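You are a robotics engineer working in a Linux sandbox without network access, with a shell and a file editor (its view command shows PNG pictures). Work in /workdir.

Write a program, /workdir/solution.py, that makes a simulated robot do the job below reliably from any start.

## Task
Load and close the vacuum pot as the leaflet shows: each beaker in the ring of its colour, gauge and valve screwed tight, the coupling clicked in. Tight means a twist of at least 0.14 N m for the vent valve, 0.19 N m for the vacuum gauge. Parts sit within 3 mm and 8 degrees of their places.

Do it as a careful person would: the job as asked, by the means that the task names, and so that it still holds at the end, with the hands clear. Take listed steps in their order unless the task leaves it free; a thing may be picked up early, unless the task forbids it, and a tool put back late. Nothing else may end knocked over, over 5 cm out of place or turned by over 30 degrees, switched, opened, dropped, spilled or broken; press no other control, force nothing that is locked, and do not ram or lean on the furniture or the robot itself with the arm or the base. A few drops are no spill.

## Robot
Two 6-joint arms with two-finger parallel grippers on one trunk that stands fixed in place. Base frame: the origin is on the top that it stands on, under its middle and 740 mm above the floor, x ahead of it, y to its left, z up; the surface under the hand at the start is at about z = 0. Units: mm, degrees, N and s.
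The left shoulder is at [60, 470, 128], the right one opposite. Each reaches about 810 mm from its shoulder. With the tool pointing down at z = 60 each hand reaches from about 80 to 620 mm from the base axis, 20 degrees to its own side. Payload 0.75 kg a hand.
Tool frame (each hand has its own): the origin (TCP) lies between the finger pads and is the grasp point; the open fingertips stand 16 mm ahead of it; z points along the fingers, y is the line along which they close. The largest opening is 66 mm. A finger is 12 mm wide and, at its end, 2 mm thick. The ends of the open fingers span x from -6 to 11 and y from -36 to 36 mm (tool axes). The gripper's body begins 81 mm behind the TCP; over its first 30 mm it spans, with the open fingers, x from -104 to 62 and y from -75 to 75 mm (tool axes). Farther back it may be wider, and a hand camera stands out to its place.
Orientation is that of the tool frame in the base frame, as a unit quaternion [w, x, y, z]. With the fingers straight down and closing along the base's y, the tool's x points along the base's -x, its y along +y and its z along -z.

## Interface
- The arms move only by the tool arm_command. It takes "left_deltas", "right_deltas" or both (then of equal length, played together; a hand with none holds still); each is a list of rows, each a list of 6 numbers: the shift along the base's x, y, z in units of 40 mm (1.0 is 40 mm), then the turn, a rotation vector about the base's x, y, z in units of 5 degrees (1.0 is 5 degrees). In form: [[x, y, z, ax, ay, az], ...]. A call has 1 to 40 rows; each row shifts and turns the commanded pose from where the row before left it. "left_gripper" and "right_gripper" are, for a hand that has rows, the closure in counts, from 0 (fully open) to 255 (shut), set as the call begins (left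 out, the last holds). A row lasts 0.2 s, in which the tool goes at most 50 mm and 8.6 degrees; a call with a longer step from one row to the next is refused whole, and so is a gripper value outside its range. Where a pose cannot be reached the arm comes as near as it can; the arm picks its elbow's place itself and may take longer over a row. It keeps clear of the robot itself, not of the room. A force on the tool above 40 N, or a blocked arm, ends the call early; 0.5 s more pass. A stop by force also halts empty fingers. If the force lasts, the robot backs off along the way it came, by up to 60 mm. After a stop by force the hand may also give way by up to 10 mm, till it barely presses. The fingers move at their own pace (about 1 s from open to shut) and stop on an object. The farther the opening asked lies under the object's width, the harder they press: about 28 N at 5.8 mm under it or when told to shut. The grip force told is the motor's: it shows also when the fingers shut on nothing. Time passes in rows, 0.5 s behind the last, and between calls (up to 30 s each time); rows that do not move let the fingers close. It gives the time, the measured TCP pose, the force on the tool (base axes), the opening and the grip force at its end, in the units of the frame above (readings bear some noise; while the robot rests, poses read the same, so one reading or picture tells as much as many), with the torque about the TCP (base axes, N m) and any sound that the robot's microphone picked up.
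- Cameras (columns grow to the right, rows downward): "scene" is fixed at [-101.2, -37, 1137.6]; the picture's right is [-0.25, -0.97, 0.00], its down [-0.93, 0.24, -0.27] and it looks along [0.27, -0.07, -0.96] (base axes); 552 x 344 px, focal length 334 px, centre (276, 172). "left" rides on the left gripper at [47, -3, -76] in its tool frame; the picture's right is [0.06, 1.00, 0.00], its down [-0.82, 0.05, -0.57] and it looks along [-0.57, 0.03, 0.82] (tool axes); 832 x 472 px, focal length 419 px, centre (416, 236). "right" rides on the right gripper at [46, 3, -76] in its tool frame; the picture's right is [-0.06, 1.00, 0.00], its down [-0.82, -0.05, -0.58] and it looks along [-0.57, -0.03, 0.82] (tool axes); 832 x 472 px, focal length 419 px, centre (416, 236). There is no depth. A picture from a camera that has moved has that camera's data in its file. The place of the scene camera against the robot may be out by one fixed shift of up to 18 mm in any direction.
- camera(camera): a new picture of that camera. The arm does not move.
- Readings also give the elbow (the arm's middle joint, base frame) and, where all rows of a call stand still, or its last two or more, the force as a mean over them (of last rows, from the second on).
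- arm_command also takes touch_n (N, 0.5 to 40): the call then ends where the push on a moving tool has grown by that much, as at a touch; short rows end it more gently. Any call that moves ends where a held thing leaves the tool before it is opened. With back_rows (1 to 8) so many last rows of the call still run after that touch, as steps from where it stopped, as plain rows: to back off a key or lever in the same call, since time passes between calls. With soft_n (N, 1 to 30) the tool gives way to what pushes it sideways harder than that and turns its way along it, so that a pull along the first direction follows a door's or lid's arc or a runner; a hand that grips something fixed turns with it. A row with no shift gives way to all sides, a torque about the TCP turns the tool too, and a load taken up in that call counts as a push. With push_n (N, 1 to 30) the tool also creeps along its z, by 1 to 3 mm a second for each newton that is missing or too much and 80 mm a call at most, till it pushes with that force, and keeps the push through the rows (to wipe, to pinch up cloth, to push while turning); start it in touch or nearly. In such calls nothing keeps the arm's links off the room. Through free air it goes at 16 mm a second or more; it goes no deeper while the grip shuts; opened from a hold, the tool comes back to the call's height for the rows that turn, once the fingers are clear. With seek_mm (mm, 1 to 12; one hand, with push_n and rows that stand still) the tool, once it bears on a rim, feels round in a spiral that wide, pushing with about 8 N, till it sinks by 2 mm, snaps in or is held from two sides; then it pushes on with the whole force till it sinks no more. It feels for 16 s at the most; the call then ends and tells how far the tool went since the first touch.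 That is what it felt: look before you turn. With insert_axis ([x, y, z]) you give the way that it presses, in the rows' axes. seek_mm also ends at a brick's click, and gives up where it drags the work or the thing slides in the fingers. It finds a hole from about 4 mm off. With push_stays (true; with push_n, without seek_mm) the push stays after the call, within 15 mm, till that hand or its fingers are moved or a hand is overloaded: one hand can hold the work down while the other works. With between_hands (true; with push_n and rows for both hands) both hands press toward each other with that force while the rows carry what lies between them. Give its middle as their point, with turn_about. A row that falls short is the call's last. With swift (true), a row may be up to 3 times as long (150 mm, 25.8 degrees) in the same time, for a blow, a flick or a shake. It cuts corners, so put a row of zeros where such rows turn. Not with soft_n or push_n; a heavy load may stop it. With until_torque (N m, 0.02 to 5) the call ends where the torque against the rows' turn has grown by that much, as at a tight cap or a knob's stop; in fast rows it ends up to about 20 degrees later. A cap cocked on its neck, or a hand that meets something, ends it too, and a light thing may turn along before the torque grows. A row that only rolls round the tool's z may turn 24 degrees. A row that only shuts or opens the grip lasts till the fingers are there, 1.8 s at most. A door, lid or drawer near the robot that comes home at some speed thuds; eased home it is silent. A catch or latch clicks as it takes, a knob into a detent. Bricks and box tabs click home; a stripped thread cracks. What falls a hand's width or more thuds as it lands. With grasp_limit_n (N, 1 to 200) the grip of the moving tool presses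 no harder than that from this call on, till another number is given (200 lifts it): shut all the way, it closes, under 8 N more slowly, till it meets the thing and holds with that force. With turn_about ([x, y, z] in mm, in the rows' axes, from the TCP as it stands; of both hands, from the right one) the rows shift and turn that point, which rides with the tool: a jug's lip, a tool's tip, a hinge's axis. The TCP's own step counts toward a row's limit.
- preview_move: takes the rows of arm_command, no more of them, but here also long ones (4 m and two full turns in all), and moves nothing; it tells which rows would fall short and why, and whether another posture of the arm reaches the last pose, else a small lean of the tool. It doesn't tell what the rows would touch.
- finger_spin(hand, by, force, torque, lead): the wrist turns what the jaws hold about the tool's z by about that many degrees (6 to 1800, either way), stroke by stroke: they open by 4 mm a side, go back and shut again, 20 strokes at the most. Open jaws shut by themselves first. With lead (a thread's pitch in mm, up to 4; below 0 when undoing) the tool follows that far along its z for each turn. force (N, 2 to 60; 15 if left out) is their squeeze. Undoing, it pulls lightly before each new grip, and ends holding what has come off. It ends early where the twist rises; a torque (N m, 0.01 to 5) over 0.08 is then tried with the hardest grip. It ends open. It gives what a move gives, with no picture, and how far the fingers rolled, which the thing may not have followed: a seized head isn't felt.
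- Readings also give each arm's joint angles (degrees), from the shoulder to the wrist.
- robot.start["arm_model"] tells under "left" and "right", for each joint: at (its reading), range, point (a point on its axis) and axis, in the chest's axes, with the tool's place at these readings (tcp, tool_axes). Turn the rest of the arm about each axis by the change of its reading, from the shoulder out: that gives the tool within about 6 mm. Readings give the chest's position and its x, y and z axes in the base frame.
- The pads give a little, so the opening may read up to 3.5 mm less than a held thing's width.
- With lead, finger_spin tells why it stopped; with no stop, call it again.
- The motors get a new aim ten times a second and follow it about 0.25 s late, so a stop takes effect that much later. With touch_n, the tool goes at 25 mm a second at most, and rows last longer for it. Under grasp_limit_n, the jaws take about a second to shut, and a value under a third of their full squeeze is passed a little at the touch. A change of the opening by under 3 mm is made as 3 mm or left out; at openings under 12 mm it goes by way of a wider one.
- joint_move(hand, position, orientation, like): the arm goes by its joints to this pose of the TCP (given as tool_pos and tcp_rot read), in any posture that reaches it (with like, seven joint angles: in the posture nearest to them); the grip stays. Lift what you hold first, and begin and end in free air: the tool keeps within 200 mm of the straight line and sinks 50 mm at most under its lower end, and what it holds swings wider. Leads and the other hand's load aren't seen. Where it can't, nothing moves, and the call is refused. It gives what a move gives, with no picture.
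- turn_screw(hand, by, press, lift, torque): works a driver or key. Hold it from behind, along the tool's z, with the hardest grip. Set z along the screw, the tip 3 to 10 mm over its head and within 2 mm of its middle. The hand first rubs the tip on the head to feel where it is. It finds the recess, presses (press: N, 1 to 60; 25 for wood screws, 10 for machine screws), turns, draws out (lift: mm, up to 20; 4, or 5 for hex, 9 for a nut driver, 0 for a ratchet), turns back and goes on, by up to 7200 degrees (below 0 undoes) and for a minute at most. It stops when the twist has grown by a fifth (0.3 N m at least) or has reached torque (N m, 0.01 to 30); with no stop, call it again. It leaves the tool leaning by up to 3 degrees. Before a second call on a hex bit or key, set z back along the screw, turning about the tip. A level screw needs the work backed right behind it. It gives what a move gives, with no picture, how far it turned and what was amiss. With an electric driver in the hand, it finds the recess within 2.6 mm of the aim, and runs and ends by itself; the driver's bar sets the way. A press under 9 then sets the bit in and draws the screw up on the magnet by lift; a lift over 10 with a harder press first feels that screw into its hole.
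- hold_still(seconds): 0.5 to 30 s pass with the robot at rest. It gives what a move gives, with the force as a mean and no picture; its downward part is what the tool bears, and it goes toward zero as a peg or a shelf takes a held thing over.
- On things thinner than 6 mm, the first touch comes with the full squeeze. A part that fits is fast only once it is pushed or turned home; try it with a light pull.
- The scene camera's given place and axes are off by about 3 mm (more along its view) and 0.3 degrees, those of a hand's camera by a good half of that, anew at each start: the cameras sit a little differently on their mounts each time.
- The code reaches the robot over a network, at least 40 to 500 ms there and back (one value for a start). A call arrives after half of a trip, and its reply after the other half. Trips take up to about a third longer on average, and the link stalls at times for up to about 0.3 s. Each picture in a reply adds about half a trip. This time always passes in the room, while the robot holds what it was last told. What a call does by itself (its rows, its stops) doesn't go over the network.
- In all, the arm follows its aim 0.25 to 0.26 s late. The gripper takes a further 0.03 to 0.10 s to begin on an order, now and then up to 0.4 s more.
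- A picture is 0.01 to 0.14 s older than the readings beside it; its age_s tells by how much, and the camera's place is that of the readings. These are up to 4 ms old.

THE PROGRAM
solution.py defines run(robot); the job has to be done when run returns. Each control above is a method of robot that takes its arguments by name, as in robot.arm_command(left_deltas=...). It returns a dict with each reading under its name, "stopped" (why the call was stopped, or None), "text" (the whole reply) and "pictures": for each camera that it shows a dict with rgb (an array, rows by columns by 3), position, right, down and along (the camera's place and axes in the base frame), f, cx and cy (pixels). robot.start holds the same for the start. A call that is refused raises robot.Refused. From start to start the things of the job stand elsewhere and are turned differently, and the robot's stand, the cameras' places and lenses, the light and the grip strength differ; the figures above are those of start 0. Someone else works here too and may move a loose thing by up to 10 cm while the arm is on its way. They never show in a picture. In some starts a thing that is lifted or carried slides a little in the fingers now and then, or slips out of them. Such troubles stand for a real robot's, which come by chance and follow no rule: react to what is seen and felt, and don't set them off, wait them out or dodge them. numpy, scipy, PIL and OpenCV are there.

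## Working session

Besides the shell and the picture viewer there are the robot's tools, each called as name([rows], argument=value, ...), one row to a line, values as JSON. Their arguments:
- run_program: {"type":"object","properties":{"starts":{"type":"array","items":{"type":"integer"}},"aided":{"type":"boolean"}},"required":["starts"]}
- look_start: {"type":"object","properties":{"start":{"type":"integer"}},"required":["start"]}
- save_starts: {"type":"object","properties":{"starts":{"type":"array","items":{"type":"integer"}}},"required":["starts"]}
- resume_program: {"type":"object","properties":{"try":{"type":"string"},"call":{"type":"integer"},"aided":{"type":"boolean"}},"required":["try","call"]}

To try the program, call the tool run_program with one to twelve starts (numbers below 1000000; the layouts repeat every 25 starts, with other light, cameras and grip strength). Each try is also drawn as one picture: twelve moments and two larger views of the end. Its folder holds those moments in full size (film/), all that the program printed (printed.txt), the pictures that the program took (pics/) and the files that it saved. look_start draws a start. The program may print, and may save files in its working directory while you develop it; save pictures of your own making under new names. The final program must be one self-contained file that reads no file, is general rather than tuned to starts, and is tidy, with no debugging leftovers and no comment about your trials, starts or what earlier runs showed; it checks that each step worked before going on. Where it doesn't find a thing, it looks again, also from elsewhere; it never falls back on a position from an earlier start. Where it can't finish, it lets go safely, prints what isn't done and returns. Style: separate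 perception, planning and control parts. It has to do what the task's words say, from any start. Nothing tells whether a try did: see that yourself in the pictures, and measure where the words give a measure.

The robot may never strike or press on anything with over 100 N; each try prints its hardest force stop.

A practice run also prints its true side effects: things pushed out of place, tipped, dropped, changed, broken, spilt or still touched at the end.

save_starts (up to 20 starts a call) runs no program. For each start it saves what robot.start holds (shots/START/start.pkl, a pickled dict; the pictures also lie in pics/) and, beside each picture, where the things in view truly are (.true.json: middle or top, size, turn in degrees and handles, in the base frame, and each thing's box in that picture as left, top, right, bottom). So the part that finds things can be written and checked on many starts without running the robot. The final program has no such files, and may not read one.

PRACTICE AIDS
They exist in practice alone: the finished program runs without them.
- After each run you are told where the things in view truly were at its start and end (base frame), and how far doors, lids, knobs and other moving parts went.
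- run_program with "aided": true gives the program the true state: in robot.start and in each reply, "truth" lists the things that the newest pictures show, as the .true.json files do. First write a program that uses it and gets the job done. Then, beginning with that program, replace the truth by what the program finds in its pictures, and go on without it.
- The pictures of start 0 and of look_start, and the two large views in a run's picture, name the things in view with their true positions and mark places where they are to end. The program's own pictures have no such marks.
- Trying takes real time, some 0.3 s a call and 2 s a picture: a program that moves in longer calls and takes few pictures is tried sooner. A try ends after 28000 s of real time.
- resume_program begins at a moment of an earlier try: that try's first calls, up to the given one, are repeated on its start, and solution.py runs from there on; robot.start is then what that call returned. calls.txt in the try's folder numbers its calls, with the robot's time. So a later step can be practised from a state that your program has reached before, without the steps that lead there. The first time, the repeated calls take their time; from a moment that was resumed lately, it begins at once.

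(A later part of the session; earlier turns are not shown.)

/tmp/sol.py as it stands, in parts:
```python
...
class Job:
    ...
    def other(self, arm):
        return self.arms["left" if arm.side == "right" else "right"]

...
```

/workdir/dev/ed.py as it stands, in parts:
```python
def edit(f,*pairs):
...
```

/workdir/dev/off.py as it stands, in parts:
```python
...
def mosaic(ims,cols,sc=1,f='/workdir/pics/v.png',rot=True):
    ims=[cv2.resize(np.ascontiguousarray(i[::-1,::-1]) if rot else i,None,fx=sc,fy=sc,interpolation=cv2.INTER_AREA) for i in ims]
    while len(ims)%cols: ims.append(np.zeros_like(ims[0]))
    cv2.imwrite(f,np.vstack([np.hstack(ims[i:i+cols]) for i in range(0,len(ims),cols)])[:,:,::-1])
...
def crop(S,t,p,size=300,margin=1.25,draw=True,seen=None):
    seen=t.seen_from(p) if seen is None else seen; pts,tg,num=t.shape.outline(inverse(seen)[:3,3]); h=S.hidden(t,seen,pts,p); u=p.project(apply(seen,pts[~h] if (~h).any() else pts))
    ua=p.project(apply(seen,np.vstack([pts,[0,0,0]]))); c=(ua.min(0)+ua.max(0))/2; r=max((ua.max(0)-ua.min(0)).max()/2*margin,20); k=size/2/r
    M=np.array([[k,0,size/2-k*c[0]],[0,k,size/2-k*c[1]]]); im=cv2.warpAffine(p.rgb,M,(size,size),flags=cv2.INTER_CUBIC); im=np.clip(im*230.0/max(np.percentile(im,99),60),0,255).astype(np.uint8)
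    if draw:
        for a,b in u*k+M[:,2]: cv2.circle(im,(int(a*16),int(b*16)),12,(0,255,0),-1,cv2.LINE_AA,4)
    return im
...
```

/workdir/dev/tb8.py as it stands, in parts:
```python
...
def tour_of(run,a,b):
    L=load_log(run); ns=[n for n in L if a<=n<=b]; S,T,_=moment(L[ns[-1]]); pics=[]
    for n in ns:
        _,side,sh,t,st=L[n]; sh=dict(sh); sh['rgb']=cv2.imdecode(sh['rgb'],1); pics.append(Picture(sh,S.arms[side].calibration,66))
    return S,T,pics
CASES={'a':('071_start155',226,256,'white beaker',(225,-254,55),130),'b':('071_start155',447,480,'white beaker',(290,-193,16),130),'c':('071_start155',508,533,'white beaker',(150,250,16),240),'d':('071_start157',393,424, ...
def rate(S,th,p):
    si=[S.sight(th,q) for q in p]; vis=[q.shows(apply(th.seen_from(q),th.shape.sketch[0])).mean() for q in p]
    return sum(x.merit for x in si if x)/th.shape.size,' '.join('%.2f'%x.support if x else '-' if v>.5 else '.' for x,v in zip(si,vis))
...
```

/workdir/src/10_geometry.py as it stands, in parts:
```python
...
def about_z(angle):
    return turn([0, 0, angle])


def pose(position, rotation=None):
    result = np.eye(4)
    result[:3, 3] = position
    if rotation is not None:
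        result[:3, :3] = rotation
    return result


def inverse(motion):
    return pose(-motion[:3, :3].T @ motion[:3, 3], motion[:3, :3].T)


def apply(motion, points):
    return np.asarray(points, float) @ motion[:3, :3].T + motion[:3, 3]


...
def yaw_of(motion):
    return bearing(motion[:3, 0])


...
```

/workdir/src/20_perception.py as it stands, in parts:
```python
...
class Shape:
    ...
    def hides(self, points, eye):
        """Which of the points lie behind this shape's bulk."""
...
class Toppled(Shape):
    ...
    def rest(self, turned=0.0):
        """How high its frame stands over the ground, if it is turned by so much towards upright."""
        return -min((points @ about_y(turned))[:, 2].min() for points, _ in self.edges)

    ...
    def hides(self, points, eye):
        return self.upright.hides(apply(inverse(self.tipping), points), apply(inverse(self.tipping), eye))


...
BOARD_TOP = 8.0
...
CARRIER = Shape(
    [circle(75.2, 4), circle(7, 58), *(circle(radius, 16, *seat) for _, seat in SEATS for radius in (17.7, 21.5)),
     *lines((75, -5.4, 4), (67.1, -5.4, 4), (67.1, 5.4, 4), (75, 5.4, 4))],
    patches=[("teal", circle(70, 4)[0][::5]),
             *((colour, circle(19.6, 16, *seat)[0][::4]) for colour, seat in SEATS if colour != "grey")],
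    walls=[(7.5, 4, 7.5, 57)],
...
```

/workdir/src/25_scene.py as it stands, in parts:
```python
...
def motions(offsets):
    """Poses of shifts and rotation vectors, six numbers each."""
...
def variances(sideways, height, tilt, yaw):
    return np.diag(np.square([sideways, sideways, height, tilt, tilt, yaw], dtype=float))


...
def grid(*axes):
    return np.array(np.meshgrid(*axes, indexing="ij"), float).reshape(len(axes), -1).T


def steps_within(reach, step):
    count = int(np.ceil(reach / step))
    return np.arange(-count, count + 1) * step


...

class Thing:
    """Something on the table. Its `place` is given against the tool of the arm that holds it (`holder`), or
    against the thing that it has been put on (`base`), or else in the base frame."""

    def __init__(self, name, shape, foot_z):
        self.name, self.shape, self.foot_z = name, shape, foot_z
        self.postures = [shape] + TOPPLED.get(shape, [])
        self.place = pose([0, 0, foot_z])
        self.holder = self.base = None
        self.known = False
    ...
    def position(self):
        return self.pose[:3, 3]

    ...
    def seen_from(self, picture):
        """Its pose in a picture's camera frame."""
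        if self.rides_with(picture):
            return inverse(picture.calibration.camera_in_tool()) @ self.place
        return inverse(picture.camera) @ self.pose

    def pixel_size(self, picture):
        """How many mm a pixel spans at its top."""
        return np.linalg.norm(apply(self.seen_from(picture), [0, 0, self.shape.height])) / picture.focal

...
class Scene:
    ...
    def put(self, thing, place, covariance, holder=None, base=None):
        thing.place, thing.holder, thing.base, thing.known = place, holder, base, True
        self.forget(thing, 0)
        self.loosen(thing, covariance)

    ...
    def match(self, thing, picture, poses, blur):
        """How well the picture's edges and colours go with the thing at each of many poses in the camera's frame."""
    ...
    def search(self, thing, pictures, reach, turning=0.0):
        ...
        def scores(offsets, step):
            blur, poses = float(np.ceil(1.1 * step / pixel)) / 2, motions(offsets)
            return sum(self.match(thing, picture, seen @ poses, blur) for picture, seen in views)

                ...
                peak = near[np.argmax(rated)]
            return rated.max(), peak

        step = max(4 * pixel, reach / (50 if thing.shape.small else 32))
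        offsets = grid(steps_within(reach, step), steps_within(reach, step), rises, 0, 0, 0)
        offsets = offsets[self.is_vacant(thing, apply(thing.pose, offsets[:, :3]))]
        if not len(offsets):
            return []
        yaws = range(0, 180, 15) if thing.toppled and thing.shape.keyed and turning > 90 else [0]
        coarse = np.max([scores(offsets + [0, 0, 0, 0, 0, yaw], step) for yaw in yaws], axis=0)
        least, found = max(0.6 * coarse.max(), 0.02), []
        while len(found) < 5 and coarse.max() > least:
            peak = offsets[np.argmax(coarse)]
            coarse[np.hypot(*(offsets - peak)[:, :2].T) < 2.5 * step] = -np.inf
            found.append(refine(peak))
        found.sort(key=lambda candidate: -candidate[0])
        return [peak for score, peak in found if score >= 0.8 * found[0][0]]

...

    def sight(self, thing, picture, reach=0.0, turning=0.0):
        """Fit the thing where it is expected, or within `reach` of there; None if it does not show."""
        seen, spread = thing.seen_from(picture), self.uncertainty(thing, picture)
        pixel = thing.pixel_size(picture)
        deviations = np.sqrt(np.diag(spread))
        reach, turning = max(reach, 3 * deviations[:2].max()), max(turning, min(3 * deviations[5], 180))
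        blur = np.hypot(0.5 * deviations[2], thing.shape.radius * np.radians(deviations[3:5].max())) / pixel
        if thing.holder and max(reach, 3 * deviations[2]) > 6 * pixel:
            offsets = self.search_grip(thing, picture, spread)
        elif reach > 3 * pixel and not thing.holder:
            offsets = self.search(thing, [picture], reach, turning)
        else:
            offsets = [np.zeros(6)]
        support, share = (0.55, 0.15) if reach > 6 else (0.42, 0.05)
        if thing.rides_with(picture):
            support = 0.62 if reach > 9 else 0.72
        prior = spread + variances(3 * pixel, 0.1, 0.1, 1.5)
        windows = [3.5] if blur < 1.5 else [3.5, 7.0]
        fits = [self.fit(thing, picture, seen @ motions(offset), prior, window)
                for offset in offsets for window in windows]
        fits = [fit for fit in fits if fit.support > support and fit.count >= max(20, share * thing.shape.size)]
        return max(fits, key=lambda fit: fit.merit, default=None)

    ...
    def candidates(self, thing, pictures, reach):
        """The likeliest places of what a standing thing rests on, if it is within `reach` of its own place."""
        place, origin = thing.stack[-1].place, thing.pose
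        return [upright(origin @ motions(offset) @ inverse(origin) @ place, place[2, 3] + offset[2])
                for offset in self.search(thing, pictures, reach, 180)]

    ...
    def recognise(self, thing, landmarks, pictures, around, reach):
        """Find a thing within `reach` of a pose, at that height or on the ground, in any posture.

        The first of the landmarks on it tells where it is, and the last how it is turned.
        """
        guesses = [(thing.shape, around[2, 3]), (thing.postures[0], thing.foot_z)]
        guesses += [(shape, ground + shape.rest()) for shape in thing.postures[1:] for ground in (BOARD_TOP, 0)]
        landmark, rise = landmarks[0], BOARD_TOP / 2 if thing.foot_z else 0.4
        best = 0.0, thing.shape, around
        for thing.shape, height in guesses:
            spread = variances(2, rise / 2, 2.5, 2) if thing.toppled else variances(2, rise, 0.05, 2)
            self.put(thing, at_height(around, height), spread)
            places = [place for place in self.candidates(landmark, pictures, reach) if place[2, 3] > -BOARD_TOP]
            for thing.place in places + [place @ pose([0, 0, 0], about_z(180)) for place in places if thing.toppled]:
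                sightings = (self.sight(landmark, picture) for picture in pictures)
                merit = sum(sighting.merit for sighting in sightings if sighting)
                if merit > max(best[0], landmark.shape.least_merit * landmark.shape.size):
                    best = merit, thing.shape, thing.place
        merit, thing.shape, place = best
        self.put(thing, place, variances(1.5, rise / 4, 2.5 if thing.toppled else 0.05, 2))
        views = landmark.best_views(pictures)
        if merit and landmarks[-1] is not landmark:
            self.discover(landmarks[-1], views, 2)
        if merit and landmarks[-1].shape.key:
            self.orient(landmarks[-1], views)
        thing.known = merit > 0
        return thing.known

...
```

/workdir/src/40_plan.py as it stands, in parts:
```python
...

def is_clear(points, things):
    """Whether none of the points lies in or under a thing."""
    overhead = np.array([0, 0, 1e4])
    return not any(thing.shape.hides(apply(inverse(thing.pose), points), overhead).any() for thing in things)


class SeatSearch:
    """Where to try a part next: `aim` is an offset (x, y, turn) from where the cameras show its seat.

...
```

```bash
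cd /workdir; sed -n 290,545p src/50_job.py; cat dev/tb8.py dev/tb9.py
```

```text
                part.arm.press(5.0)
        self.look(arms, part.thing)
        return part.has_entered()

    def set_down(self, part, arms):
        """Lower a part that has entered the rest of the way, and let it go on its seat."""
        arm, thing = part.arm, part.thing
        if part.depth - part.insertion() > 10:
            arm.move(part.holding_pose(0, 8), 6, free=False)
            self.look(arms, thing)
        if part.depth - part.insertion() > 3:
            arm.settle(part.holding_pose(0, 4), part.slack, thing.place[:3, 3], 4)
        arm.sink(part.depth - part.insertion() + 0.5)
        if not part.is_seated(4.0):
            raise Setback(f"the {thing.name} is caught above its seat")
        part.engaged = True
        self.let_go(part, variances(1.0, 1.5, 0.8, 1.0))

    def inspect(self, part, arms):
        """Draw back and see whether the part sits where it should; a loose one that does not is to be picked again."""
        arm, thing = part.arm, part.thing
        released = part.base.pose @ part.released_at
        view = arm.lifted(released, part.target()[2, 3] + part.grip_height + 35)
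        if arm.is_near(released):
            arm.move(view, 12)
        else:
            arm.travel(view, TRAVEL_HEIGHT)
        arm.grip(FULL_OPENING)
        thing.known = thing in self.look(arms, thing) or part.fastened
        if not (thing.known and part.is_seated(4.0 if part.fastened else 2.5)):
            part.engaged = part.fastened
            raise Setback(f"the {thing.name} does not sit right")
        self.scene.put(thing, upright(thing.place, part.seat[2, 3]), variances(0.5, 0.15, 0.05, 0.4), base=part.base)
        part.placed = True

    # Fastening

    def regrip(self, part):
        """Bring the open fingers round a fitting that stands in its port."""
        arm = part.arm
        if not arm.is_at(part.regrip_pose(), (3, 4, 2, 8)):
            arm.grip(part.release_opening)
            arm.travel(part.regrip_pose(), TRAVEL_HEIGHT, 12)
        self.look([arm], part.thing)
        arm.settle(part.regrip_pose(), (0.6, 2.0, 0.8, 8))

    def screw_in(self, part):
        """Turn stroke by stroke until the fitting is tight; one that has slid in the fingers is first gripped anew."""
        for _ in range(12):
            if part.thing.holder is None:
                self.regrip(part)
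            if not part.has_slid():
                self.stroke(part)
            part.engaged = True
            self.let_go(part, variances(0.7, 1.0, 0.5, 0.1))
            if part.fastened:
                return
            part.arm.roll(-part.STROKE / 2 - part.arm.rolled)
        raise Setback(f"the {part.thing.name} does not come tight")

    def stroke(self, part):
        """Run a fitting in with a light grip, which spares the lid, or near its seat tighten it with a firm one."""
        arm = part.arm
        angle = part.STROKE / 2 - arm.rolled
        last = part.turned + angle > part.TURN - 60
        self.take(part, FIRM if last else part.running_force)
        arm.press(4.0)
        if last:
            self.tighten(part)
            return
        arm.roll(angle, part.PITCH * angle / 360)
        if not part.turned:
            self.check_thread(part, angle)
        part.turned += angle

    def check_thread(self, part, angle):
        """The first stroke must have drawn the fitting in; if not, it is undone before the fingers let go."""
        self.scene.loosen(part.thing, part.unsteady)
        self.look([part.arm], part.thing)
        if part.insertion() < part.free_depth - 1.0:
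            part.engaged = False
            part.arm.roll(-angle - 10)
            self.take(part, FIRM)
            raise Setback(f"the thread of the {part.thing.name} does not take")

    def tighten(self, part):
        """Turn on in small steps until the twist has grown well over what counts as tight."""
        arm = part.arm
        free = max(part.TURN - part.turned - 60, 0)
        if free:
            arm.roll(free, part.PITCH * free / 360)
        part.turned += free
        while not part.fastened and arm.rolled < part.STROKE / 2 + 5:
            step = 2.0 if part.tightness() > 0.4 else 4.0
            arm.roll(step, part.PITCH * step / 360)
            part.turned += step
            part.twists.append(arm.twist)
            part.fastened = part.tightness() >= 1.45

    def click_in(self, part):
        """Push the coupling in until it stands firm, take a better hold and push on until it clicks."""
        arm = part.arm

        def push(forces, depth=np.inf):
            for force in forces:
                if not arm.clicked and part.insertion() < depth:
                    arm.press(force)

        for _ in range(3):
            if not part.engaged:
                push((8, 10, 12, 14, 17, 20), part.depth - 3.5)
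                self.look([arm], part.thing)
                part.engaged = arm.clicked or part.insertion() > 7.0
        if not part.engaged:
            raise Setback(f"the {part.thing.name} sticks in the mouth of its port")
        if part.thing.holder:
            self.let_go(part, variances(0.7, 1.0, 1.5, 0.1))
        if not arm.clicked:
            self.regrip(part)
            self.take(part, FIRM, part.BARB_WIDTH)
            push((10, 14, 18, 22, 24, 26, 28, 30, 32, 34, 36))
            self.let_go(part, variances(0.7, 1.5, 1.0, 0.1))
        if not arm.clicked:
            raise Setback(f"the {part.thing.name} does not click")
        part.fastened = True
        self.scene.put(part.thing, part.seat, variances(0.7, 0.4, 1.0, 0.1), base=part.base)

    # The steps

    def attempt(self, part):
        """Do what a part needs next."""
        lost = [thing for thing in (self.pot, part.thing) if not thing.known]
        if lost:
            self.find_again(lost[0])
        elif part.thing.toppled:
            self.stand_up(part)
        else:
            self.install(part)

    def install(self, part):
        """Go on with a part from where it stands; the other hand's camera looks on if the part is a large one."""
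        part.arm = part.arm or self.nearer_arm(part.thing)
        arms, other = [part.arm], self.other(part.arm)
        if part.watched:
            arms.append(other)
            other.grip(FULL_OPENING)
            other.travel(watch_pose(other.side, part.target()[:3, 3]), TRAVEL_HEIGHT)
        else:
            self.rest(other)
        if not part.engaged:
            if part.thing.holder is None:
                self.pick(part)
            self.enter(part, arms)
        if isinstance(part, Threaded) and not part.fastened:
            self.screw_in(part)
        elif isinstance(part, Coupling) and not part.fastened:
            self.click_in(part)
        elif not part.engaged:
            self.set_down(part, arms)
        self.inspect(part, arms)

    def recover(self, part):
        """After a setback: notice what has left the fingers, get the hand clear, and now and then start afresh."""
        arm = part.arm
        if part.thing.holder:
            arm.relax()
        if part.thing.holder and part.engaged:
            self.let_go(part, variances(0.7, 2.5, 1.0, 0.1))
        if part.thing.holder and arm.opening < 4:
            self.let_go(part, STANDING)
            part.thing.known = False
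        if part.thing.holder:
            self.scene.loosen(part.thing, self.HELD_DRIFTS[1])
            part.search = SeatSearch(part.play)
        if arm and arm.tool[2, 3] < TRAVEL_HEIGHT - 30:
            arm.back_off(12)
        if part.thing.holder and not isinstance(part, Fitting) and (part.hangs_askew() or part.setbacks % 3 == 0):
            self.start_afresh(part)

    def start_afresh(self, part):
        """Put a part back, so that it and the pot are looked for again with free hands."""
        self.put_back(part)
        part.thing.known = self.pot.known = False
        part.arm.move(part.arm.raised(part.arm.tool, 70), 15)

    def fit(self, parts):
        """Fit the parts of one step. Those that stand go first, which makes room for righting a toppled one."""
        for _ in range(self.ATTEMPTS):
            part = min((part for part in parts if not part.placed), key=lambda part: part.thing.toppled)
            try:
                self.attempt(part)
            except Setback as setback:
                print(f"Setback: {setback}.")
                part.setbacks += setback.weight
                with contextlib.suppress(Setback):
                    self.recover(part)
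            if all(part.placed for part in parts):
                return
            if part.setbacks >= self.SETBACKS:
                break
        raise Setback(f"the {part.thing.name} could not be fitted")

    def put_back(self, part):
        """Set a part that is still in the hand down where it came from, unless it stands in its port."""
        arm = part.arm
        with contextlib.suppress(Setback):
            if not part.engaged:
                above = arm.above(arm.picked_at, 8)
                arm.travel(above, self.carrying_height(part), 20)
                arm.settle(above, part.slack)
                arm.sink(10)
        self.let_go(part, STANDING)

    def withdraw(self):
        """Leave both hands empty and clear of the work."""
        for part in self.parts:
            with contextlib.suppress(Setback):
                if part.thing.holder:
                    self.put_back(part)
        for arm in sorted(self.arms.values(), key=lambda arm: abs(arm.tool[1, 3]), reverse=True):
            with contextlib.suppress(Setback):
                self.rest(arm)

    def verify(self):
        """A last look at the closed pot: whatever no longer sits in its place does not count as done."""
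        arm = self.arms["right"]
        self.rest(self.other(arm))
        pictures = self.tour(arm, poses_showing(arm, self.lid.position, 2))
        for part in self.parts:
            if self.lid in part.thing.stack:
                self.scene.track(part.thing.stack, pictures, self.STANDING_DRIFTS)
        for part in self.parts:
            part.placed = part.is_seated(4.0)
        if not all(part.placed for part in self.parts):
            raise Setback("something has come out of place")

    def run(self):
        self.survey()
        for _, step in itertools.groupby(self.parts, type):
            self.fit(list(step))
        self.verify()


def run(robot):
    job = Job(robot)
    try:
        job.run()
        print("The vacuum pot is loaded and closed.")
    except (Setback, ArithmeticError, ValueError, cv2.error) as failure:
        print(f"Giving up: {failure}. Not done:", ", ".join(part.thing.name for part in job.parts if not part.placed))
    finally:
        job.withdraw()
exec(open('/workdir/dev/off.py').read())
def tour_of(run,a,b):
    L=load_log(run); ns=[n for n in L if a<=n<=b]; S,T,_=moment(L[ns[-1]]); pics=[]
    for n in ns:
        _,side,sh,t,st=L[n]; sh=dict(sh); sh['rgb']=cv2.imdecode(sh['rgb'],1); pics.append(Picture(sh,S.arms[side].calibration,66))
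    return S,T,pics
CASES={'a':('071_start155',226,256,'white beaker',(225,-254,55),130),'b':('071_start155',447,480,'white beaker',(290,-193,16),130),'c':('071_start155',508,533,'white beaker',(150,250,16),240),'d':('071_start157',393,424,'grey beaker',(191,-163,75),130)}
def rate(S,th,p):
    si=[S.sight(th,q) for q in p]; vis=[q.shows(apply(th.seen_from(q),th.shape.sketch[0])).mean() for q in p]
    return sum(x.merit for x in si if x)/th.shape.size,' '.join('%.2f'%x.support if x else '-' if v>.5 else '.' for x,v in zip(si,vis))
if __name__=='__main__':
  for c in sys.argv[1:]:
    run,a,b,nm,last,reach=CASES[c]; S,T,pics=tour_of(run,a,b); t=T[nm]; print('==',c,len(pics))
    for t.shape in [t.postures[i] for i in ((1,3) if c!='d' else (0,))]:
        S.put(t,pose([*last[:2],4+t.shape.rest() if t.toppled else 8]),variances(2,4,2.5,2)); t0=time.time()
        pl=S.candidates(t,pics,reach); print(getattr(t.shape,'tilt',0),'%.0fs'%(time.time()-t0))
        for q in pl:
            for f in (0,180)[:1+t.toppled]:
                t.place=q@pose([0,0,0],about_z(f)); print('   ',t.position.round(),'%.0f'%yaw_of(t.pose),'%.2f %s'%rate(S,t,pics))
    if c in 'ab':
        S.put(t,pose([219,-255,25.3]),variances(2,1,1,2)); o=grid(np.arange(-9,10,3),np.arange(-9,10,3),0,0,0,np.arange(0,360,5)); sc=sum(S.match(t,p,t.seen_from(p)@motions(o),2.0) for p in pics)
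        t.place=t.place@motions(o[sc.argmax()]); print('true',t.position,yaw_of(t.pose),sc.max(),rate(S,t,pics))
        o=grid(np.arange(-130,131,3),np.arange(-130,131,3),0,0,0,0); best=np.max([sum(S.match(t,p,t.seen_from(p)@motions(o+[0,0,0,0,0,y]),2.0) for p in pics) for y in range(0,180,15)],0); print('coarse max',best.max(),apply(t.pose,o[best.argmax(),:3]),(best>sc.max()*.85).sum())
exec(open('/workdir/dev/tb8.py').read().split("\nif __name__")[0])
for c in sys.argv[1:]:
    if c=='g':
        class A(FakeArm): reaches=Arm.reaches
        for run,n,nm in (('071_start156',412,'red beaker'),('071_start156',412,'red beaker 2'),('071_start157',293,'red beaker'),('071_start158',371,'white beaker')):
            L=load_log(run); S,T,p=moment(L[max(k for k in L if k<=n+14 and L[k][4]['things'][NAMES.index(nm)][2])]); t=T[nm]; t.shape=t.postures[t.postures.index(t.shape)+1]
            b=Beaker(t,T['carrier'],[0,0,0]); b.arm=A(S.arms['right'].calibration,0); F=Fallen(b,[o for o in S.things if o.known and o is not t]); t0=time.time(); G=F.grasps([])
            print(run,t.position,t.shape.tilt,yaw_of(t.pose),'%.1fs'%(time.time()-t0),[(round(heading_of(g)),round(np.degrees(np.arcsin(g[:3,2]@direction(heading_of(g))))),g[:3,3].round().tolist()) for g in G])
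        continue
    run,a,b,nm,last,reach=CASES[c]; S,T,pics=tour_of(run,a,b); t=T[nm]; t.shape=t.postures[0]; t0=time.time()
    print(c,S.recognise(t,[t],pics,pose(last),reach),getattr(t.shape,'tilt',0),t.position,yaw_of(t.pose),rate(S,t,pics),'%.0fs'%(time.time()-t0),flush=True)
    if c=='d':
        class A(FakeArm): reaches=Arm.reaches
        print(S.track([t],t.best_views(pics),Job.STANDING_DRIFTS),tilt_of(t.pose))
        b=Beaker(t,T['carrier'],[0,0,0]); b.arm=A(S.arms['right'].calibration,0); F=Fallen(b,[o for o in S.things if o.known and o is not t]); G=F.grasps([])
        print([(round(heading_of(g)),round(np.degrees(np.arcsin(g[:3,2]@direction(heading_of(g))))),g[:3,3].round().tolist()) for g in G])
```

```bash
cd /workdir; export OMP_NUM_THREADS=1 OPENBLAS_NUM_THREADS=1; cat dev/off.py; (timeout 250 python dev/tb8.py a > /tmp/a.txt 2>&1 &) ; timeout 250 python dev/tb8.py b; sleep 3; cat /tmp/a.txt
```

```text
import pickle,glob,sys,time,os
src=''.join(open(f).read() for f in sorted(glob.glob('/workdir/src/*.py')))
open('/tmp/sol.py','w').write(src); sys.path.insert(0,'/tmp')
exec(compile(src,'/tmp/sol.py','exec'))
np.set_printoptions(suppress=True,linewidth=220,precision=2)
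def mkcal(s,m):
    c=Calibration(s); c.mount=m; return c
def load_survey(d):
    log=pickle.load(open(d+'/log.pkl','rb')); st=log[0][2]
    cal={s:mkcal(s,inverse(forward(s,read_joints(st,s))[0])@camera_pose(st['pictures'][s])) for s in SIDES}
    pics=[];last=st
    for n,k,r in log:
        if 'left_tool_pos' in r: last=r
        if n=='camera' and k['camera']!='scene':
            s=k['camera']; p=Picture(r['pictures'][s],cal[s],last[s+'_gripper_width']); p.truth=r.get('truth'); p.last=last; pics.append(p)
    return cal,pics,log
def overlay(p,items,sc=1):
    im=cv2.resize(p.rgb.astype(np.uint8),None,fx=sc,fy=sc,interpolation=cv2.INTER_CUBIC)
    for u,col in items:
        for a,b in (u+.5)*sc-.5:
            if abs(a)<9000 and abs(b)<9000: cv2.circle(im,(int(a*16),int(b*16)),10,col,-1,cv2.LINE_AA,4)
    return im
def mosaic(ims,cols,sc=1,f='/workdir/pics/v.png',rot=True):
    ims=[cv2.resize(np.ascontiguousarray(i[::-1,::-1]) if rot else i,None,fx=sc,fy=sc,interpolation=cv2.INTER_AREA) for i in ims]
    while len(ims)%cols: ims.append(np.zeros_like(ims[0]))
    cv2.imwrite(f,np.vstack([np.hstack(ims[i:i+cols]) for i in range(0,len(ims),cols)])[:,:,::-1])
DIRS=['/workdir/runs/030_start0']+sorted(glob.glob('/workdir/runs/031_*'))
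TN={'pot':'vacuum pot','carrier':'beaker carrier','lid':'acrylic lid','ring':'sealing ring','red1':'red resin beaker','red2':'red resin beaker','pl1':'white resin beaker|grey resin beaker','pl2':'white resin beaker|grey resin beaker','gauge':'vacuum gauge','valve':'vent valve','coupling':'hose coupling'}
def make_things(): return {n:Thing(n,s,z) for n,s,z in (('pot',POT,0),('carrier',CARRIER,8),('lid',LID,8),('ring',RING,8),('red1',RED_BEAKER,8),('red2',RED_BEAKER,8),('gauge',GAUGE,15),('valve',VALVE,15),('coupling',COUPLING,11),('pl1',PLAIN_BEAKER,8),('pl2',PLAIN_BEAKER,8))}
def truth_of(log):
    T={}
    for n,k,r in log:
        if n=='camera':
            for nm in set(t['name'] for t in r['truth']):
                ts=[t for t in r['truth'] if t['name']==nm]
                if len(ts)>=len(T.get(nm,[])): T[nm]=ts
    return T
def compare(T,tr):
    A=[];B=[];Y=[];N=[]
    for n,t in T.items():
        if not t.known: continue
        c=min((x for nm in TN[n].split('|') for x in tr[nm]),key=lambda x:np.hypot(*(np.array(x['centre'][:2])-t.position[:2]))); A.append(t.position[:2]);B.append(c['centre'][:2]);N.append(n);Y.append(wrap(yaw_of(t.pose)-c['yaw']-90) if t.shape.keyed else np.nan)
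    A=np.array(A)@[1,1j];B=np.array(B)@[1,1j]; w=np.ones(len(A))
    for i in range(5):
        a,b=np.average(A,weights=w),np.average(B,weights=w); r=np.sum(w*(B-b)*np.conj(A-a)); r/=abs(r); e=(A-a)*r+b-B; w=1/(1+abs(e)**2)
    return {n:(x,y+np.degrees(np.angle(r))) for n,x,y in zip(N,e,Y)}
def load_est(d):
    cal,pics,log=load_survey(d); T=make_things(); S=Scene(cal.values(),T.values()); e,pl,C=pickle.load(open(d+'/est.pkl','rb')); S.covariance=C
    for s in SIDES: cal[s].errors[:]=e[s]
    for n,t in T.items(): t.place=pl[n]; t.known=True
    return cal,pics,log,T,S
def crop(S,t,p,size=300,margin=1.25,draw=True,seen=None):
    seen=t.seen_from(p) if seen is None else seen; pts,tg,num=t.shape.outline(inverse(seen)[:3,3]); h=S.hidden(t,seen,pts,p); u=p.project(apply(seen,pts[~h] if (~h).any() else pts))
    ua=p.project(apply(seen,np.vstack([pts,[0,0,0]]))); c=(ua.min(0)+ua.max(0))/2; r=max((ua.max(0)-ua.min(0)).max()/2*margin,20); k=size/2/r
    M=np.array([[k,0,size/2-k*c[0]],[0,k,size/2-k*c[1]]]); im=cv2.warpAffine(p.rgb,M,(size,size),flags=cv2.INTER_CUBIC); im=np.clip(im*230.0/max(np.percentile(im,99),60),0,255).astype(np.uint8)
    if draw:
        for a,b in u*k+M[:,2]: cv2.circle(im,(int(a*16),int(b*16)),12,(0,255,0),-1,cv2.LINE_AA,4)
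    return im
def load12(run):
    st=pickle.load(open('/workdir/shots/12/start.pkl','rb')); log=pickle.load(open(glob.glob('/workdir/runs/%03d_*'%run)[0]+'/log.pkl','rb'))
    cal={s:mkcal(s,inverse(forward(s,read_joints(st,s))[0])@camera_pose(st['pictures'][s])) for s in SIDES}
    pics=[];last=log[0][2]
    for i,(n,k,r) in enumerate(log):
        if 'left_tool_pos' in r: last=r
        if n=='camera' and k['camera']!='scene' and 'left_tool_pos' in last:
            s=k['camera']; p=Picture(r['pictures'][s],cal[s],last[s+'_gripper_width']); p.truth=r.get('truth'); p.last=last; p.i=i; pics.append(p)
    return cal,pics,log
CAL12={'right':[.25,.23,-.47,-1.02,-1.04,-.78,-5.08,1.74,-.79,-.06,-.21,1.08,1.61,-.75,.07,-.15,-.03],'left':[-.55,-.1,-.06,1.94,1.97,1.33,6.34,2.51,.84,.03,.13,1.02,.62,-.48,-.13,-.02,-.02]}
def scene12(run):
    cal,pics,log=load12(run); T=make_things(); S=Scene(cal.values(),T.values())
    for s in SIDES: cal[s].errors[:]=CAL12[s]; S.forget(cal[s],np.diag((Calibration.SPREAD*0.1)**2))
    return cal,pics,log,T,S
def resid(si,names=None):
    num,res,q,scale,u,n=si.detail; out=[]
    for k in np.unique(num):
        m=(num==k)&(q>0); out.append('%d:%d/%d %+.2f~%.2f'%(k,m.sum(),(num==k).sum(),np.median(res[m]/scale[m]) if m.any() else 0,np.std(res[m]/scale[m]) if m.any() else 0))
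    return ' '.join(out)
NAMES=['pot','carrier','red beaker','white beaker','grey beaker','red beaker 2','ring','lid','gauge','valve','coupling']
class FakeArm:
    def __init__(s,c,j): s.calibration=c; s.joints=j; s.side=c.side
    @property
    def tool(s): return s.calibration.tool(s.joints)
def load_log(run):
    f=open(glob.glob('/workdir/runs/%s*/log.pk'%run)[0],'rb'); L={}
    while 1:
        try: r=pickle.load(f); L[r[0]]=r
        except EOFError: return L
def moment(rec):
    n,side,sh,truth,st=rec; arms={}
    for s in SIDES:
        c=mkcal(s,st['cal'][s][0]); c.errors=st['cal'][s][1].copy(); arms[s]=FakeArm(c,st['cal'][s][4])
    T={n:Thing(n,sp,z) for n,sp,z in zip(NAMES,(POT,CARRIER,RED_BEAKER,PLAIN_BEAKER,PLAIN_BEAKER,RED_BEAKER,RING,LID,GAUGE,VALVE,COUPLING),(0,8,8,8,8,8,8,8,15,15,11))}
    S=Scene([a.calibration for a in arms.values()],T.values()); S.covariance=st['cov'].astype(float); S.truth=truth; S.arms=arms
    for t,(p,h,k) in zip(T.values(),st['things']): t.place,t.holder,t.base,t.known=p,arms.get(h),S.things[h] if isinstance(h,int) else None,k
    for t,i in zip(T.values(),st.get('postures',[])): t.shape=t.postures[i]
    sh=dict(sh); sh['rgb']=cv2.imdecode(sh['rgb'],1)
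    return S,T,Picture(sh,arms[side].calibration,st['cal'][side][5])
def draw(S,ts,p):
    it=[]
    for t in ts:
        se=t.seen_from(p); pts,_,_=t.shape.outline(inverse(se)[:3,3]); P=apply(se,pts); ok=~S.hidden(t,se,pts,p)&(P[:,2]>10); sh=p.shows(P)
        it+=[(p.project(P[ok&sh]),(0,255,0)),(p.project(P[ok&~sh]),(0,90,255))]
    return overlay(p,it)
== b 8
17 4s
    [ 224. -270.   25.] -9 0.31 - 0.77 - - . . - -
    [ 224. -270.   25.] 171 0.00 - - - - . . - -
    [ 225. -270.   24.] -21 0.29 - 0.75 - - . . - -
    [ 225. -270.   24.] 159 0.00 - - - - . . - -
    [ 225. -257.   30.] -46 0.26 - 0.73 - - . . - -
    [ 225. -257.   30.] 134 0.00 - - - - . . - -
74 10s
    [ 192. -226.   17.] 112 0.00 - - - - . . - -
    [ 192. -226.   17.] -68 0.00 - - - - . . - -
    [ 183. -234.   23.] 125 0.00 - - - - . . - -
    [ 183. -234.   23.] -55 0.09 0.57 - - - . . - -
    [ 184. -233.   22.] 125 0.00 - - - - . . - -
    [ 184. -233.   22.] -55 0.00 - - - - . . - -
    [ 181. -235.   23.] 131 0.00 - - - - . . - -
    [ 181. -235.   23.] -49 0.08 0.56 - - - . . - -
    [ 176. -240.   23.] 137 0.00 - - - - . . - -
    [ 176. -240.   23.] -43 0.00 - - - - . . - -
true [ 225.  -255.    25.3] -125.00000000000004 0.9706758 (0.10743100665408852, '- - 0.59 - . . - -')
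coarse max 0.9637089 [ 224.75 -253.61   25.3 ] 7
== a 8
17 4s
    [ 221. -245.   18.] -70 0.42 - 0.86 - - . . - -
    [ 221. -245.   18.] 110 0.00 - - - - . . - -
    [ 228. -255.   23.] -34 0.00 - - - - . . - -
    [ 228. -255.   23.] 146 0.00 - - - - . . - -
    [ 203. -225.   22.] 84 0.00 - - - - . . - -
    [ 203. -225.   22.] -96 0.24 - - 0.55 0.75 . . - -
    [ 220. -268.   27.] -4 0.00 - - - - . . - -
    [ 220. -268.   27.] 176 0.00 - - - - . . - -
74 4s
    [ 193. -215.   21.] 105 0.00 - - - - . . - -
    [ 193. -215.   21.] -75 0.00 - - - - . . - -
    [ 194. -215.   21.] 104 0.00 - - - - . . - -
    [ 194. -215.   21.] -76 0.00 - - - - . . - -
    [ 193. -227.   26.] 108 0.00 - - - - . . - -
    [ 193. -227.   26.] -72 0.00 - - - - . . - -
    [ 204. -225.   24.] 99 0.00 - - - - . . - -
    [ 204. -225.   24.] -81 0.00 - - - - . . - -
    [ 205. -224.   23.] 99 0.08 - - - 0.57 . . - -
    [ 205. -224.   23.] -81 0.00 - - - - . . - -
true [ 225.  -255.    25.3] -120.00000000000001 0.955917 (0.0, '- - - - . . - -')
coarse max 0.90863526 [ 224.63 -253.63   25.3 ] 7
```

```bash
cd /workdir; export OMP_NUM_THREADS=1 OPENBLAS_NUM_THREADS=1; cat > dev/tb10.py <<'E'
exec(open('/workdir/dev/tb8.py').read().split("\nif __name__")[0])
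c=sys.argv[1]
run,a,b,nm,last,reach=CASES[c]; S,T,pics=tour_of(run,a,b); t=T[nm]; t.shape=t.postures[4]
print([ (x['centre'],x.get('tilt'),x.get('yaw')) for x in S.truth or [] if 'white' in x['name']])
for g in (8,0):
    S.put(t,pose([*last[:2],g+t.shape.rest()]),variances(2,2,2.5,2)); t0=time.time()
    pl=S.candidates(t,pics,reach); print(g,t.shape.rest(),'%.0fs'%(time.time()-t0))
    for q in pl:
        for f in (0,180):
            t.place=q@pose([0,0,0],about_z(f)); print('   ',t.position.round(),'%.0f'%yaw_of(t.pose),'%.2f %s'%rate(S,t,pics))
S.put(t,pose([225,-254,25.3]),variances(2,1,1,2)); o=grid(np.arange(-6,7,1.5),np.arange(-6,7,1.5),0,0,0,np.arange(0,360,5)); sc=sum(S.match(t,p,t.seen_from(p)@motions(o),1.5) for p in pics)
t.place=t.place@motions(o[sc.argmax()]); print('true',t.position,yaw_of(t.pose),sc.max(),rate(S,t,pics))
mosaic([crop(S,t,p,240,1.6,d) for d in (0,1) for p in pics],8,f='/workdir/pics/v%s.png'%c,rot=False)
E
(timeout 250 python dev/tb10.py a > /tmp/a.txt 2>&1 &) ; timeout 250 python dev/tb10.py b; sleep 3; cat /tmp/a.txt
```

```text
[([224.0, -255.0, 25.0], 88, -37.0)]
8 17.908855472664033 4s
    [ 191. -226.   20.] 111 0.00 - - - - . . - -
    [ 191. -226.   20.] -69 0.00 - - - - . . - -
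    [ 192. -228.   25.] 116 0.00 - - - - . . - -
    [ 192. -228.   25.] -64 0.00 - - - - . . - -
    [ 185. -232.   25.] 121 0.00 - - - - . . - -
    [ 185. -232.   25.] -59 0.00 - - - - . . - -
    [ 182. -235.   23.] 125 0.00 - - - - . . - -
    [ 182. -235.   23.] -55 0.00 - - - - . . - -
0 17.908855472664033 4s
    [ 194. -225.   17.] 112 0.00 - - - - . . - -
    [ 194. -225.   17.] -68 0.00 - - - - . . - -
    [ 186. -231.   22.] 119 0.00 - - - - . . - -
    [ 186. -231.   22.] -61 0.00 - - - - . . - -
true [ 226.5 -254.    25.3] -125.00000000000004 1.6797029 (0.9499038990834603, '0.62 - 0.69 0.70 . . 0.65 0.75')
```

View /workdir/pics/vb.png

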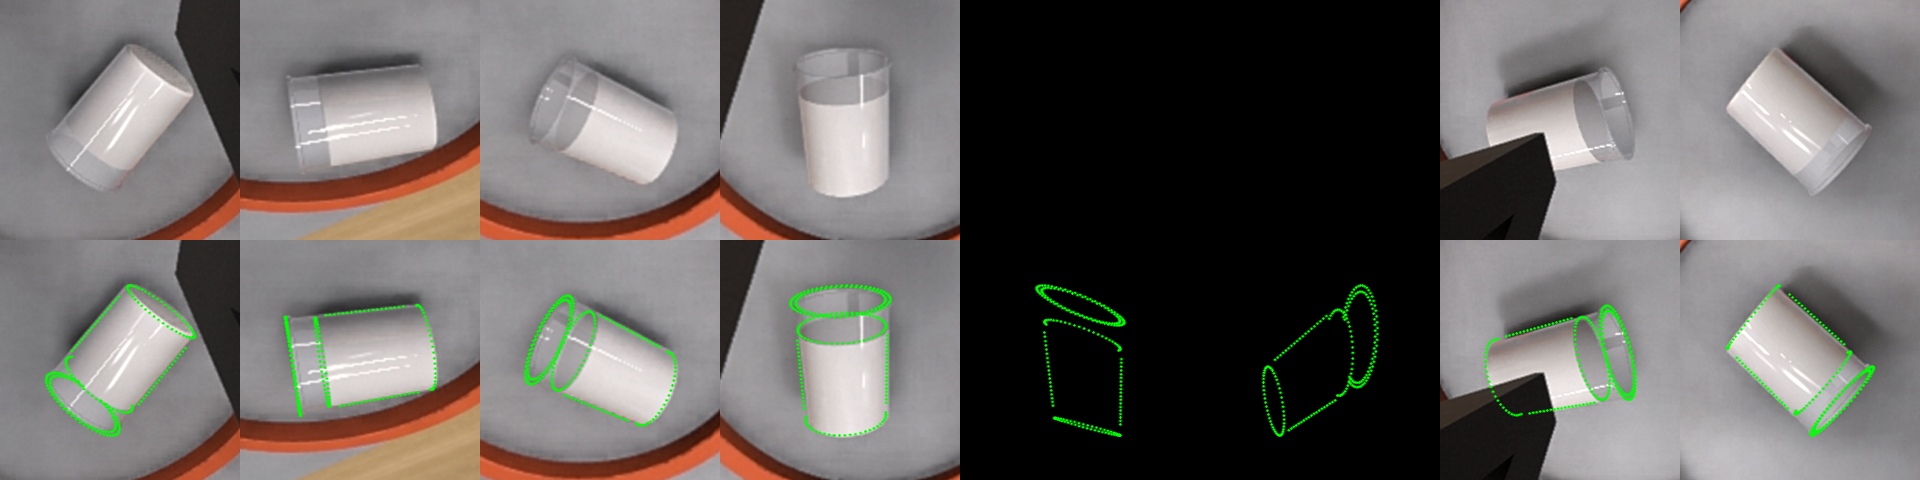

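```bash
cd /workdir; export OMP_NUM_THREADS=1 OPENBLAS_NUM_THREADS=1; cat > dev/tb11.py <<'E'
exec(open('/workdir/dev/tb8.py').read().split("\nif __name__")[0])
c=sys.argv[1]
run,a,b,nm,last,reach=CASES[c]; S,T,pics=tour_of(run,a,b); t=T[nm]; t.shape=t.postures[4]
S.put(t,pose([*last[:2],25.9]),variances(2,2,2.5,2))
pixel=min(t.pixel_size(p) for p in pics); print('pixel',pixel,[round(t.pixel_size(p),2) for p in pics], 'ring',T['ring'].position)
for step,blur in ((2.6,2.5),(2.6,1.5),(3.5,2.0),(4.8,2.5),(4.8,4)):
    t0=time.time()
    o=grid(steps_within(reach,step),steps_within(reach,step),0,0,0,0); P=apply(t.pose,o[:,:3])
    M=np.array([[S.match(t,p,t.seen_from(p)@motions(o+[0,0,0,0,0,y]),blur) for p in pics] for y in range(0,360,15)])
    for nm_,sc in (('half',M[:12].sum(1)),('full',M.sum(1))):
        best=sc.max(0); out=[]
        for i in range(7):
            k=best.argmax(); out.append('%s(%.0f,%.0f,%d)%.2f'%('*' if np.hypot(P[k,0]-225,P[k,1]+254)<15 else '',P[k,0],P[k,1],15*sc[:,k].argmax(),best[k])); best=np.where(np.hypot(*(P-P[k])[:,:2].T)<18,-9,best)
        print(step,blur,nm_,' '.join(out),'%.0fs'%(time.time()-t0))
E
(timeout 250 python dev/tb11.py a > /tmp/a2.txt 2>&1 &) ; timeout 250 python dev/tb11.py b; sleep 5; cat /tmp/a2.txt
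```

```text
pixel 0.5437425325502927 [np.float64(0.62), np.float64(0.76), np.float64(0.92), np.float64(0.86), np.float64(0.72), np.float64(0.54), np.float64(0.66), np.float64(0.62)] ring [ 210.12 -269.38    7.96]
2.6 2.5 half (191,-229,120)1.01 (178,-242,135)0.95 (163,-258,165)0.88 (160,-240,150)0.87 (173,-224,135)0.84 (209,-224,105)0.80 *(220,-263,45)0.80 7s
2.6 2.5 full *(225,-253,240)1.07 (191,-229,120)1.01 (183,-323,240)0.98 (178,-242,135)0.95 (163,-268,180)0.88 (160,-240,150)0.87 (178,-305,225)0.87 7s
2.6 1.5 half (181,-240,135)1.07 (196,-229,120)0.99 (160,-237,150)0.97 (163,-258,165)0.94 *(220,-263,45)0.93 (212,-172,90)0.88 (181,-172,90)0.84 7s
2.6 1.5 full *(225,-253,240)1.39 (183,-323,240)1.10 (181,-240,135)1.07 (196,-229,120)0.99 (178,-305,225)0.99 (160,-237,150)0.97 (163,-268,180)0.94 7s
3.5 2.0 half (182,-238,135)1.03 (199,-228,105)0.95 (160,-238,150)0.93 (164,-260,165)0.87 *(220,-263,45)0.84 (210,-172,90)0.84 (188,-172,90)0.82 4s
3.5 2.0 full *(224,-252,240)1.11 (182,-238,135)1.03 (182,-322,240)1.00 (199,-228,105)0.95 (160,-238,150)0.93 (174,-302,225)0.90 (164,-284,210)0.90 4s
4.8 2.5 half (189,-231,120)1.01 (175,-246,135)0.90 (156,-246,165)0.88 (170,-227,135)0.86 (160,-265,165)0.82 (208,-227,105)0.78 *(223,-265,45)0.68 2s
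4.8 2.5 full (189,-231,120)1.01 (184,-323,240)0.97 *(223,-251,240)0.91 (175,-246,135)0.90 (156,-246,165)0.88 (170,-227,135)0.86 (160,-275,180)0.86 2s
4.8 4 half (189,-231,120)0.95 (170,-246,150)0.85 (160,-265,165)0.78 (170,-227,135)0.76 (208,-227,105)0.72 (160,-284,165)0.61 (194,-212,105)0.57 2s
4.8 4 full (189,-231,120)0.95 (170,-246,150)0.85 (184,-323,240)0.81 (160,-275,180)0.81 (170,-227,135)0.76 (170,-294,210)0.75 (208,-227,105)0.72 2s
pixel 0.5673719623399992 [np.float64(0.63), np.float64(0.68), np.float64(0.81), np.float64(0.75), np.float64(0.71), np.float64(0.59), np.float64(0.57), np.float64(0.61)] ring [ 209.61 -269.95    7.99]
2.6 2.5 half (173,-233,120)0.99 (207,-225,105)0.97 (163,-259,165)0.87 (152,-366,60)0.79 (189,-223,120)0.74 (129,-348,45)0.74 (163,-277,165)0.72 7s
2.6 2.5 full *(225,-254,240)1.09 (173,-233,120)0.99 (207,-225,105)0.97 (163,-270,180)0.92 (181,-322,240)0.86 (176,-303,225)0.84 (165,-288,210)0.84 7s
2.6 1.5 half (163,-236,135)1.07 (207,-225,105)1.04 (181,-238,135)1.04 (163,-259,165)0.93 (152,-366,60)0.89 (178,-220,120)0.83 *(220,-264,45)0.81 7s
2.6 1.5 full *(225,-254,240)1.38 (163,-236,135)1.07 (207,-225,105)1.04 (181,-238,135)1.04 (178,-306,225)1.00 (163,-267,180)0.98 (183,-324,240)0.92 7s
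3.5 2.0 half (194,-230,105)1.01 (172,-233,120)1.00 (162,-261,165)0.88 (152,-366,60)0.83 (110,-324,30)0.76 (155,-244,165)0.75 (130,-348,45)0.75 4s
3.5 2.0 full *(225,-254,240)1.23 (194,-230,105)1.01 (172,-233,120)1.00 (162,-268,180)0.99 (180,-306,225)0.89 (166,-289,210)0.89 (152,-366,60)0.83 4s
4.8 2.5 half (177,-240,120)0.99 (206,-225,105)0.96 (163,-259,165)0.87 (158,-240,150)0.78 (182,-220,120)0.74 (148,-364,60)0.74 (110,-326,30)0.72 2s
4.8 2.5 full *(225,-254,240)1.09 (177,-240,120)0.99 (206,-225,105)0.96 (163,-268,180)0.93 (167,-292,210)0.84 (187,-326,240)0.79 (158,-240,150)0.78 2s
4.8 4 half (177,-235,120)0.95 (206,-225,105)0.89 (163,-264,165)0.81 (158,-240,150)0.66 (105,-316,30)0.65 (124,-345,45)0.64 (148,-364,60)0.62 2s
4.8 4 full (177,-235,120)0.95 (206,-225,105)0.89 (163,-268,180)0.85 *(225,-254,240)0.80 (167,-292,210)0.75 (167,-312,225)0.67 (163,-249,165)0.67 2s
```

```bash
cd /workdir; export OMP_NUM_THREADS=1 OPENBLAS_NUM_THREADS=1; cat dev/ed.py; cat > /tmp/e1.py <<'E'
exec(open('/workdir/dev/ed.py').read())
edit('src/25_scene.py',
'''            blur, poses = float(np.ceil(1.1 * step / pixel)) / 2, motions(offsets)
''','''            blur, poses = float(np.ceil((0.6 if thing.toppled else 1.1) * step / pixel)) / 2, motions(offsets)
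''',
'''range(0, 180, 15) if thing.toppled''','''range(0, 360, 15) if thing.toppled''',
'''.T) < 2.5 * step] = -np.inf''','''.T) < (5 if thing.toppled else 2.5) * step] = -np.inf''',
'''            places = [place for place in self.candidates(landmark, pictures, reach) if place[2, 3] > -BOARD_TOP]
            for thing.place in places + [place @ pose([0, 0, 0], about_z(180)) for place in places if thing.toppled]:
                sightings = (self.sight(landmark, picture) for picture in pictures)
''','''            places = self.candidates(landmark, pictures, reach)
            for thing.place in places + [place @ pose([0, 0, 0], about_z(180)) for place in places if thing.toppled]:
                sightings = (self.sight(landmark, picture) for picture in pictures if not self.is_sunken(thing))
''',
'''    def sight(self, thing''','''    def is_sunken(self, thing):
        """Whether a thing's place lies under the table top or under the carrier."""
        trays = [other for other in self.things if other.known and other.shape is CARRIER and thing not in other.stack]
        return thing.position[2] < -3 or not is_clear([thing.position + [0, 0, 3]], trays)

    def sight(self, thing''',
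'''class Thing:
''','''def is_clear(points, things):
    """Whether none of the points lies in or under a thing."""
    overhead = np.array([0, 0, 1e4])
    return not any(thing.shape.hides(apply(inverse(thing.pose), points), overhead).any() for thing in things)


class Thing:
''')
edit('src/40_plan.py','''def is_clear(points, things):
    """Whether none of the points lies in or under a thing."""
    overhead = np.array([0, 0, 1e4])
    return not any(thing.shape.hides(apply(inverse(thing.pose), points), overhead).any() for thing in things)


''','')
E
python /tmp/e1.py; (timeout 400 python dev/tb9.py a d > /tmp/a.txt 2>&1 &) ; timeout 400 python dev/tb9.py b c; sleep 3; cat /tmp/a.txt; cat dev/tb6.py
```

```text
def edit(f,*pairs):
    f='/workdir/'+f; s=open(f).read()
    for a,b in zip(pairs[::2],pairs[1::2]):
        if isinstance(a,tuple):
            i=s.index(a[0]); j=s.index(a[1],i+1) if a[1] else len(s); s=s[:i]+b+s[j:]
        else:
            assert s.count(a)==1,(s.count(a),a); s=s.replace(a,b)
    open(f,'w').write(s)
b True 87 [ 226.1  -253.39   25.17] -124.3456744046074 (1.1219245311835722, '0.64 0.52 0.71 0.70 . . 0.70 0.76') 105s
c False 0 [150. 250.  16.] 0.0 (0.0, '- - - - . . - -') 88s
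a True 87 [ 225.62 -253.76   25.  ] -124.64649955922383 (1.0544684135445475, '0.63 0.59 0.67 0.72 . . 0.66 0.75') 142s
exec(open('/workdir/dev/tb5.py').read().split("\nif __name__")[0])
exec(open('/workdir/dev/tb.py').read().split('\n',1)[1].split("if __name__")[0])
V=int(os.environ.get('V',0))
LOG=[]
oc=Scene.candidates
def cands(S,th,p,reach):
    r=oc(S,th,p,reach); keep=th.place
    if V:
      for pl in r:
        for f in (0,180)[:1+th.toppled]:
            th.place=pl@pose([0,0,0],about_z(f)); si=[S.sight(th,q) for q in p]; m=sum(x.merit for x in si if x)/th.shape.size
            if m>.1: print('     ',getattr(th.shape,'tilt',0),th.position.round(),'%.0f'%yaw_of(th.pose),'merit %.2f'%m,' '.join('%.2f'%x.support if x else '-' for x in si))
    th.place=keep; return r
Scene.candidates=cands
def trial(tag,S,t,pics,true,last):
    t0=time.time(); t.known=False; t.shape=t.postures[0]
    ok=S.recognise(t,[t],pics,pose(last),130) and bool(S.track([t],t.best_views(pics),Job.STANDING_DRIFTS))
    si=[S.sight(t,q) for q in pics]
    print(tag,t.name,true[:3,3].round(),'OK' if ok else 'NONE',getattr(t.shape,'tilt',0),(t.position-true[:3,3]).round(),'%.0f'%wrap(yaw_of(t.pose)-yaw_of(true)),'merit %.2f'%(sum(x.merit for x in si if x)/t.shape.size),'%.0fs'%(time.time()-t0),flush=True)
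FL={('151','red beaker'),('151','grey beaker'),('152','grey beaker'),('154','red beaker')}
for a in sys.argv[1:]:
    if a in('214','223'):
        r,seated,idx,nums,last,true={'214':('067',[0,1],2,(260,264,268,271,275,278,281,284),(150,-150,100),pose([119.6,-153,25],about_z(109))),'223':('068',[0,1,2,3],4,(572,576,580,583,586,590,593,596),(236,-311,40),pose([181.7,-337.8,32.4],about_z(246)))}[a]
        J=job_of(r,int(a)); seat(J,seated); trial(a,J.scene,J.parts[idx].thing,[J.pic(n) for n in nums],true@pose([-7.8,0,0]),last); continue
    S,T,pics,ts=scene_of('070_start'+a); rng=np.random.default_rng(int(a))
    for t in ts: t.place=t.place@(pose([0,0,0],about_z(180)) if (a,t.name) in FL else np.eye(4))@pose([-7.8,0,0])
    for t in ts:
        true=t.place; C=S.covariance.copy(); trial(a,S,t,pics[:8],true,np.r_[true[:2,3]+rng.uniform(-60,60,2),90]); t.shape=t.postures[3]; t.place=true; t.known=True; S.covariance=C
```

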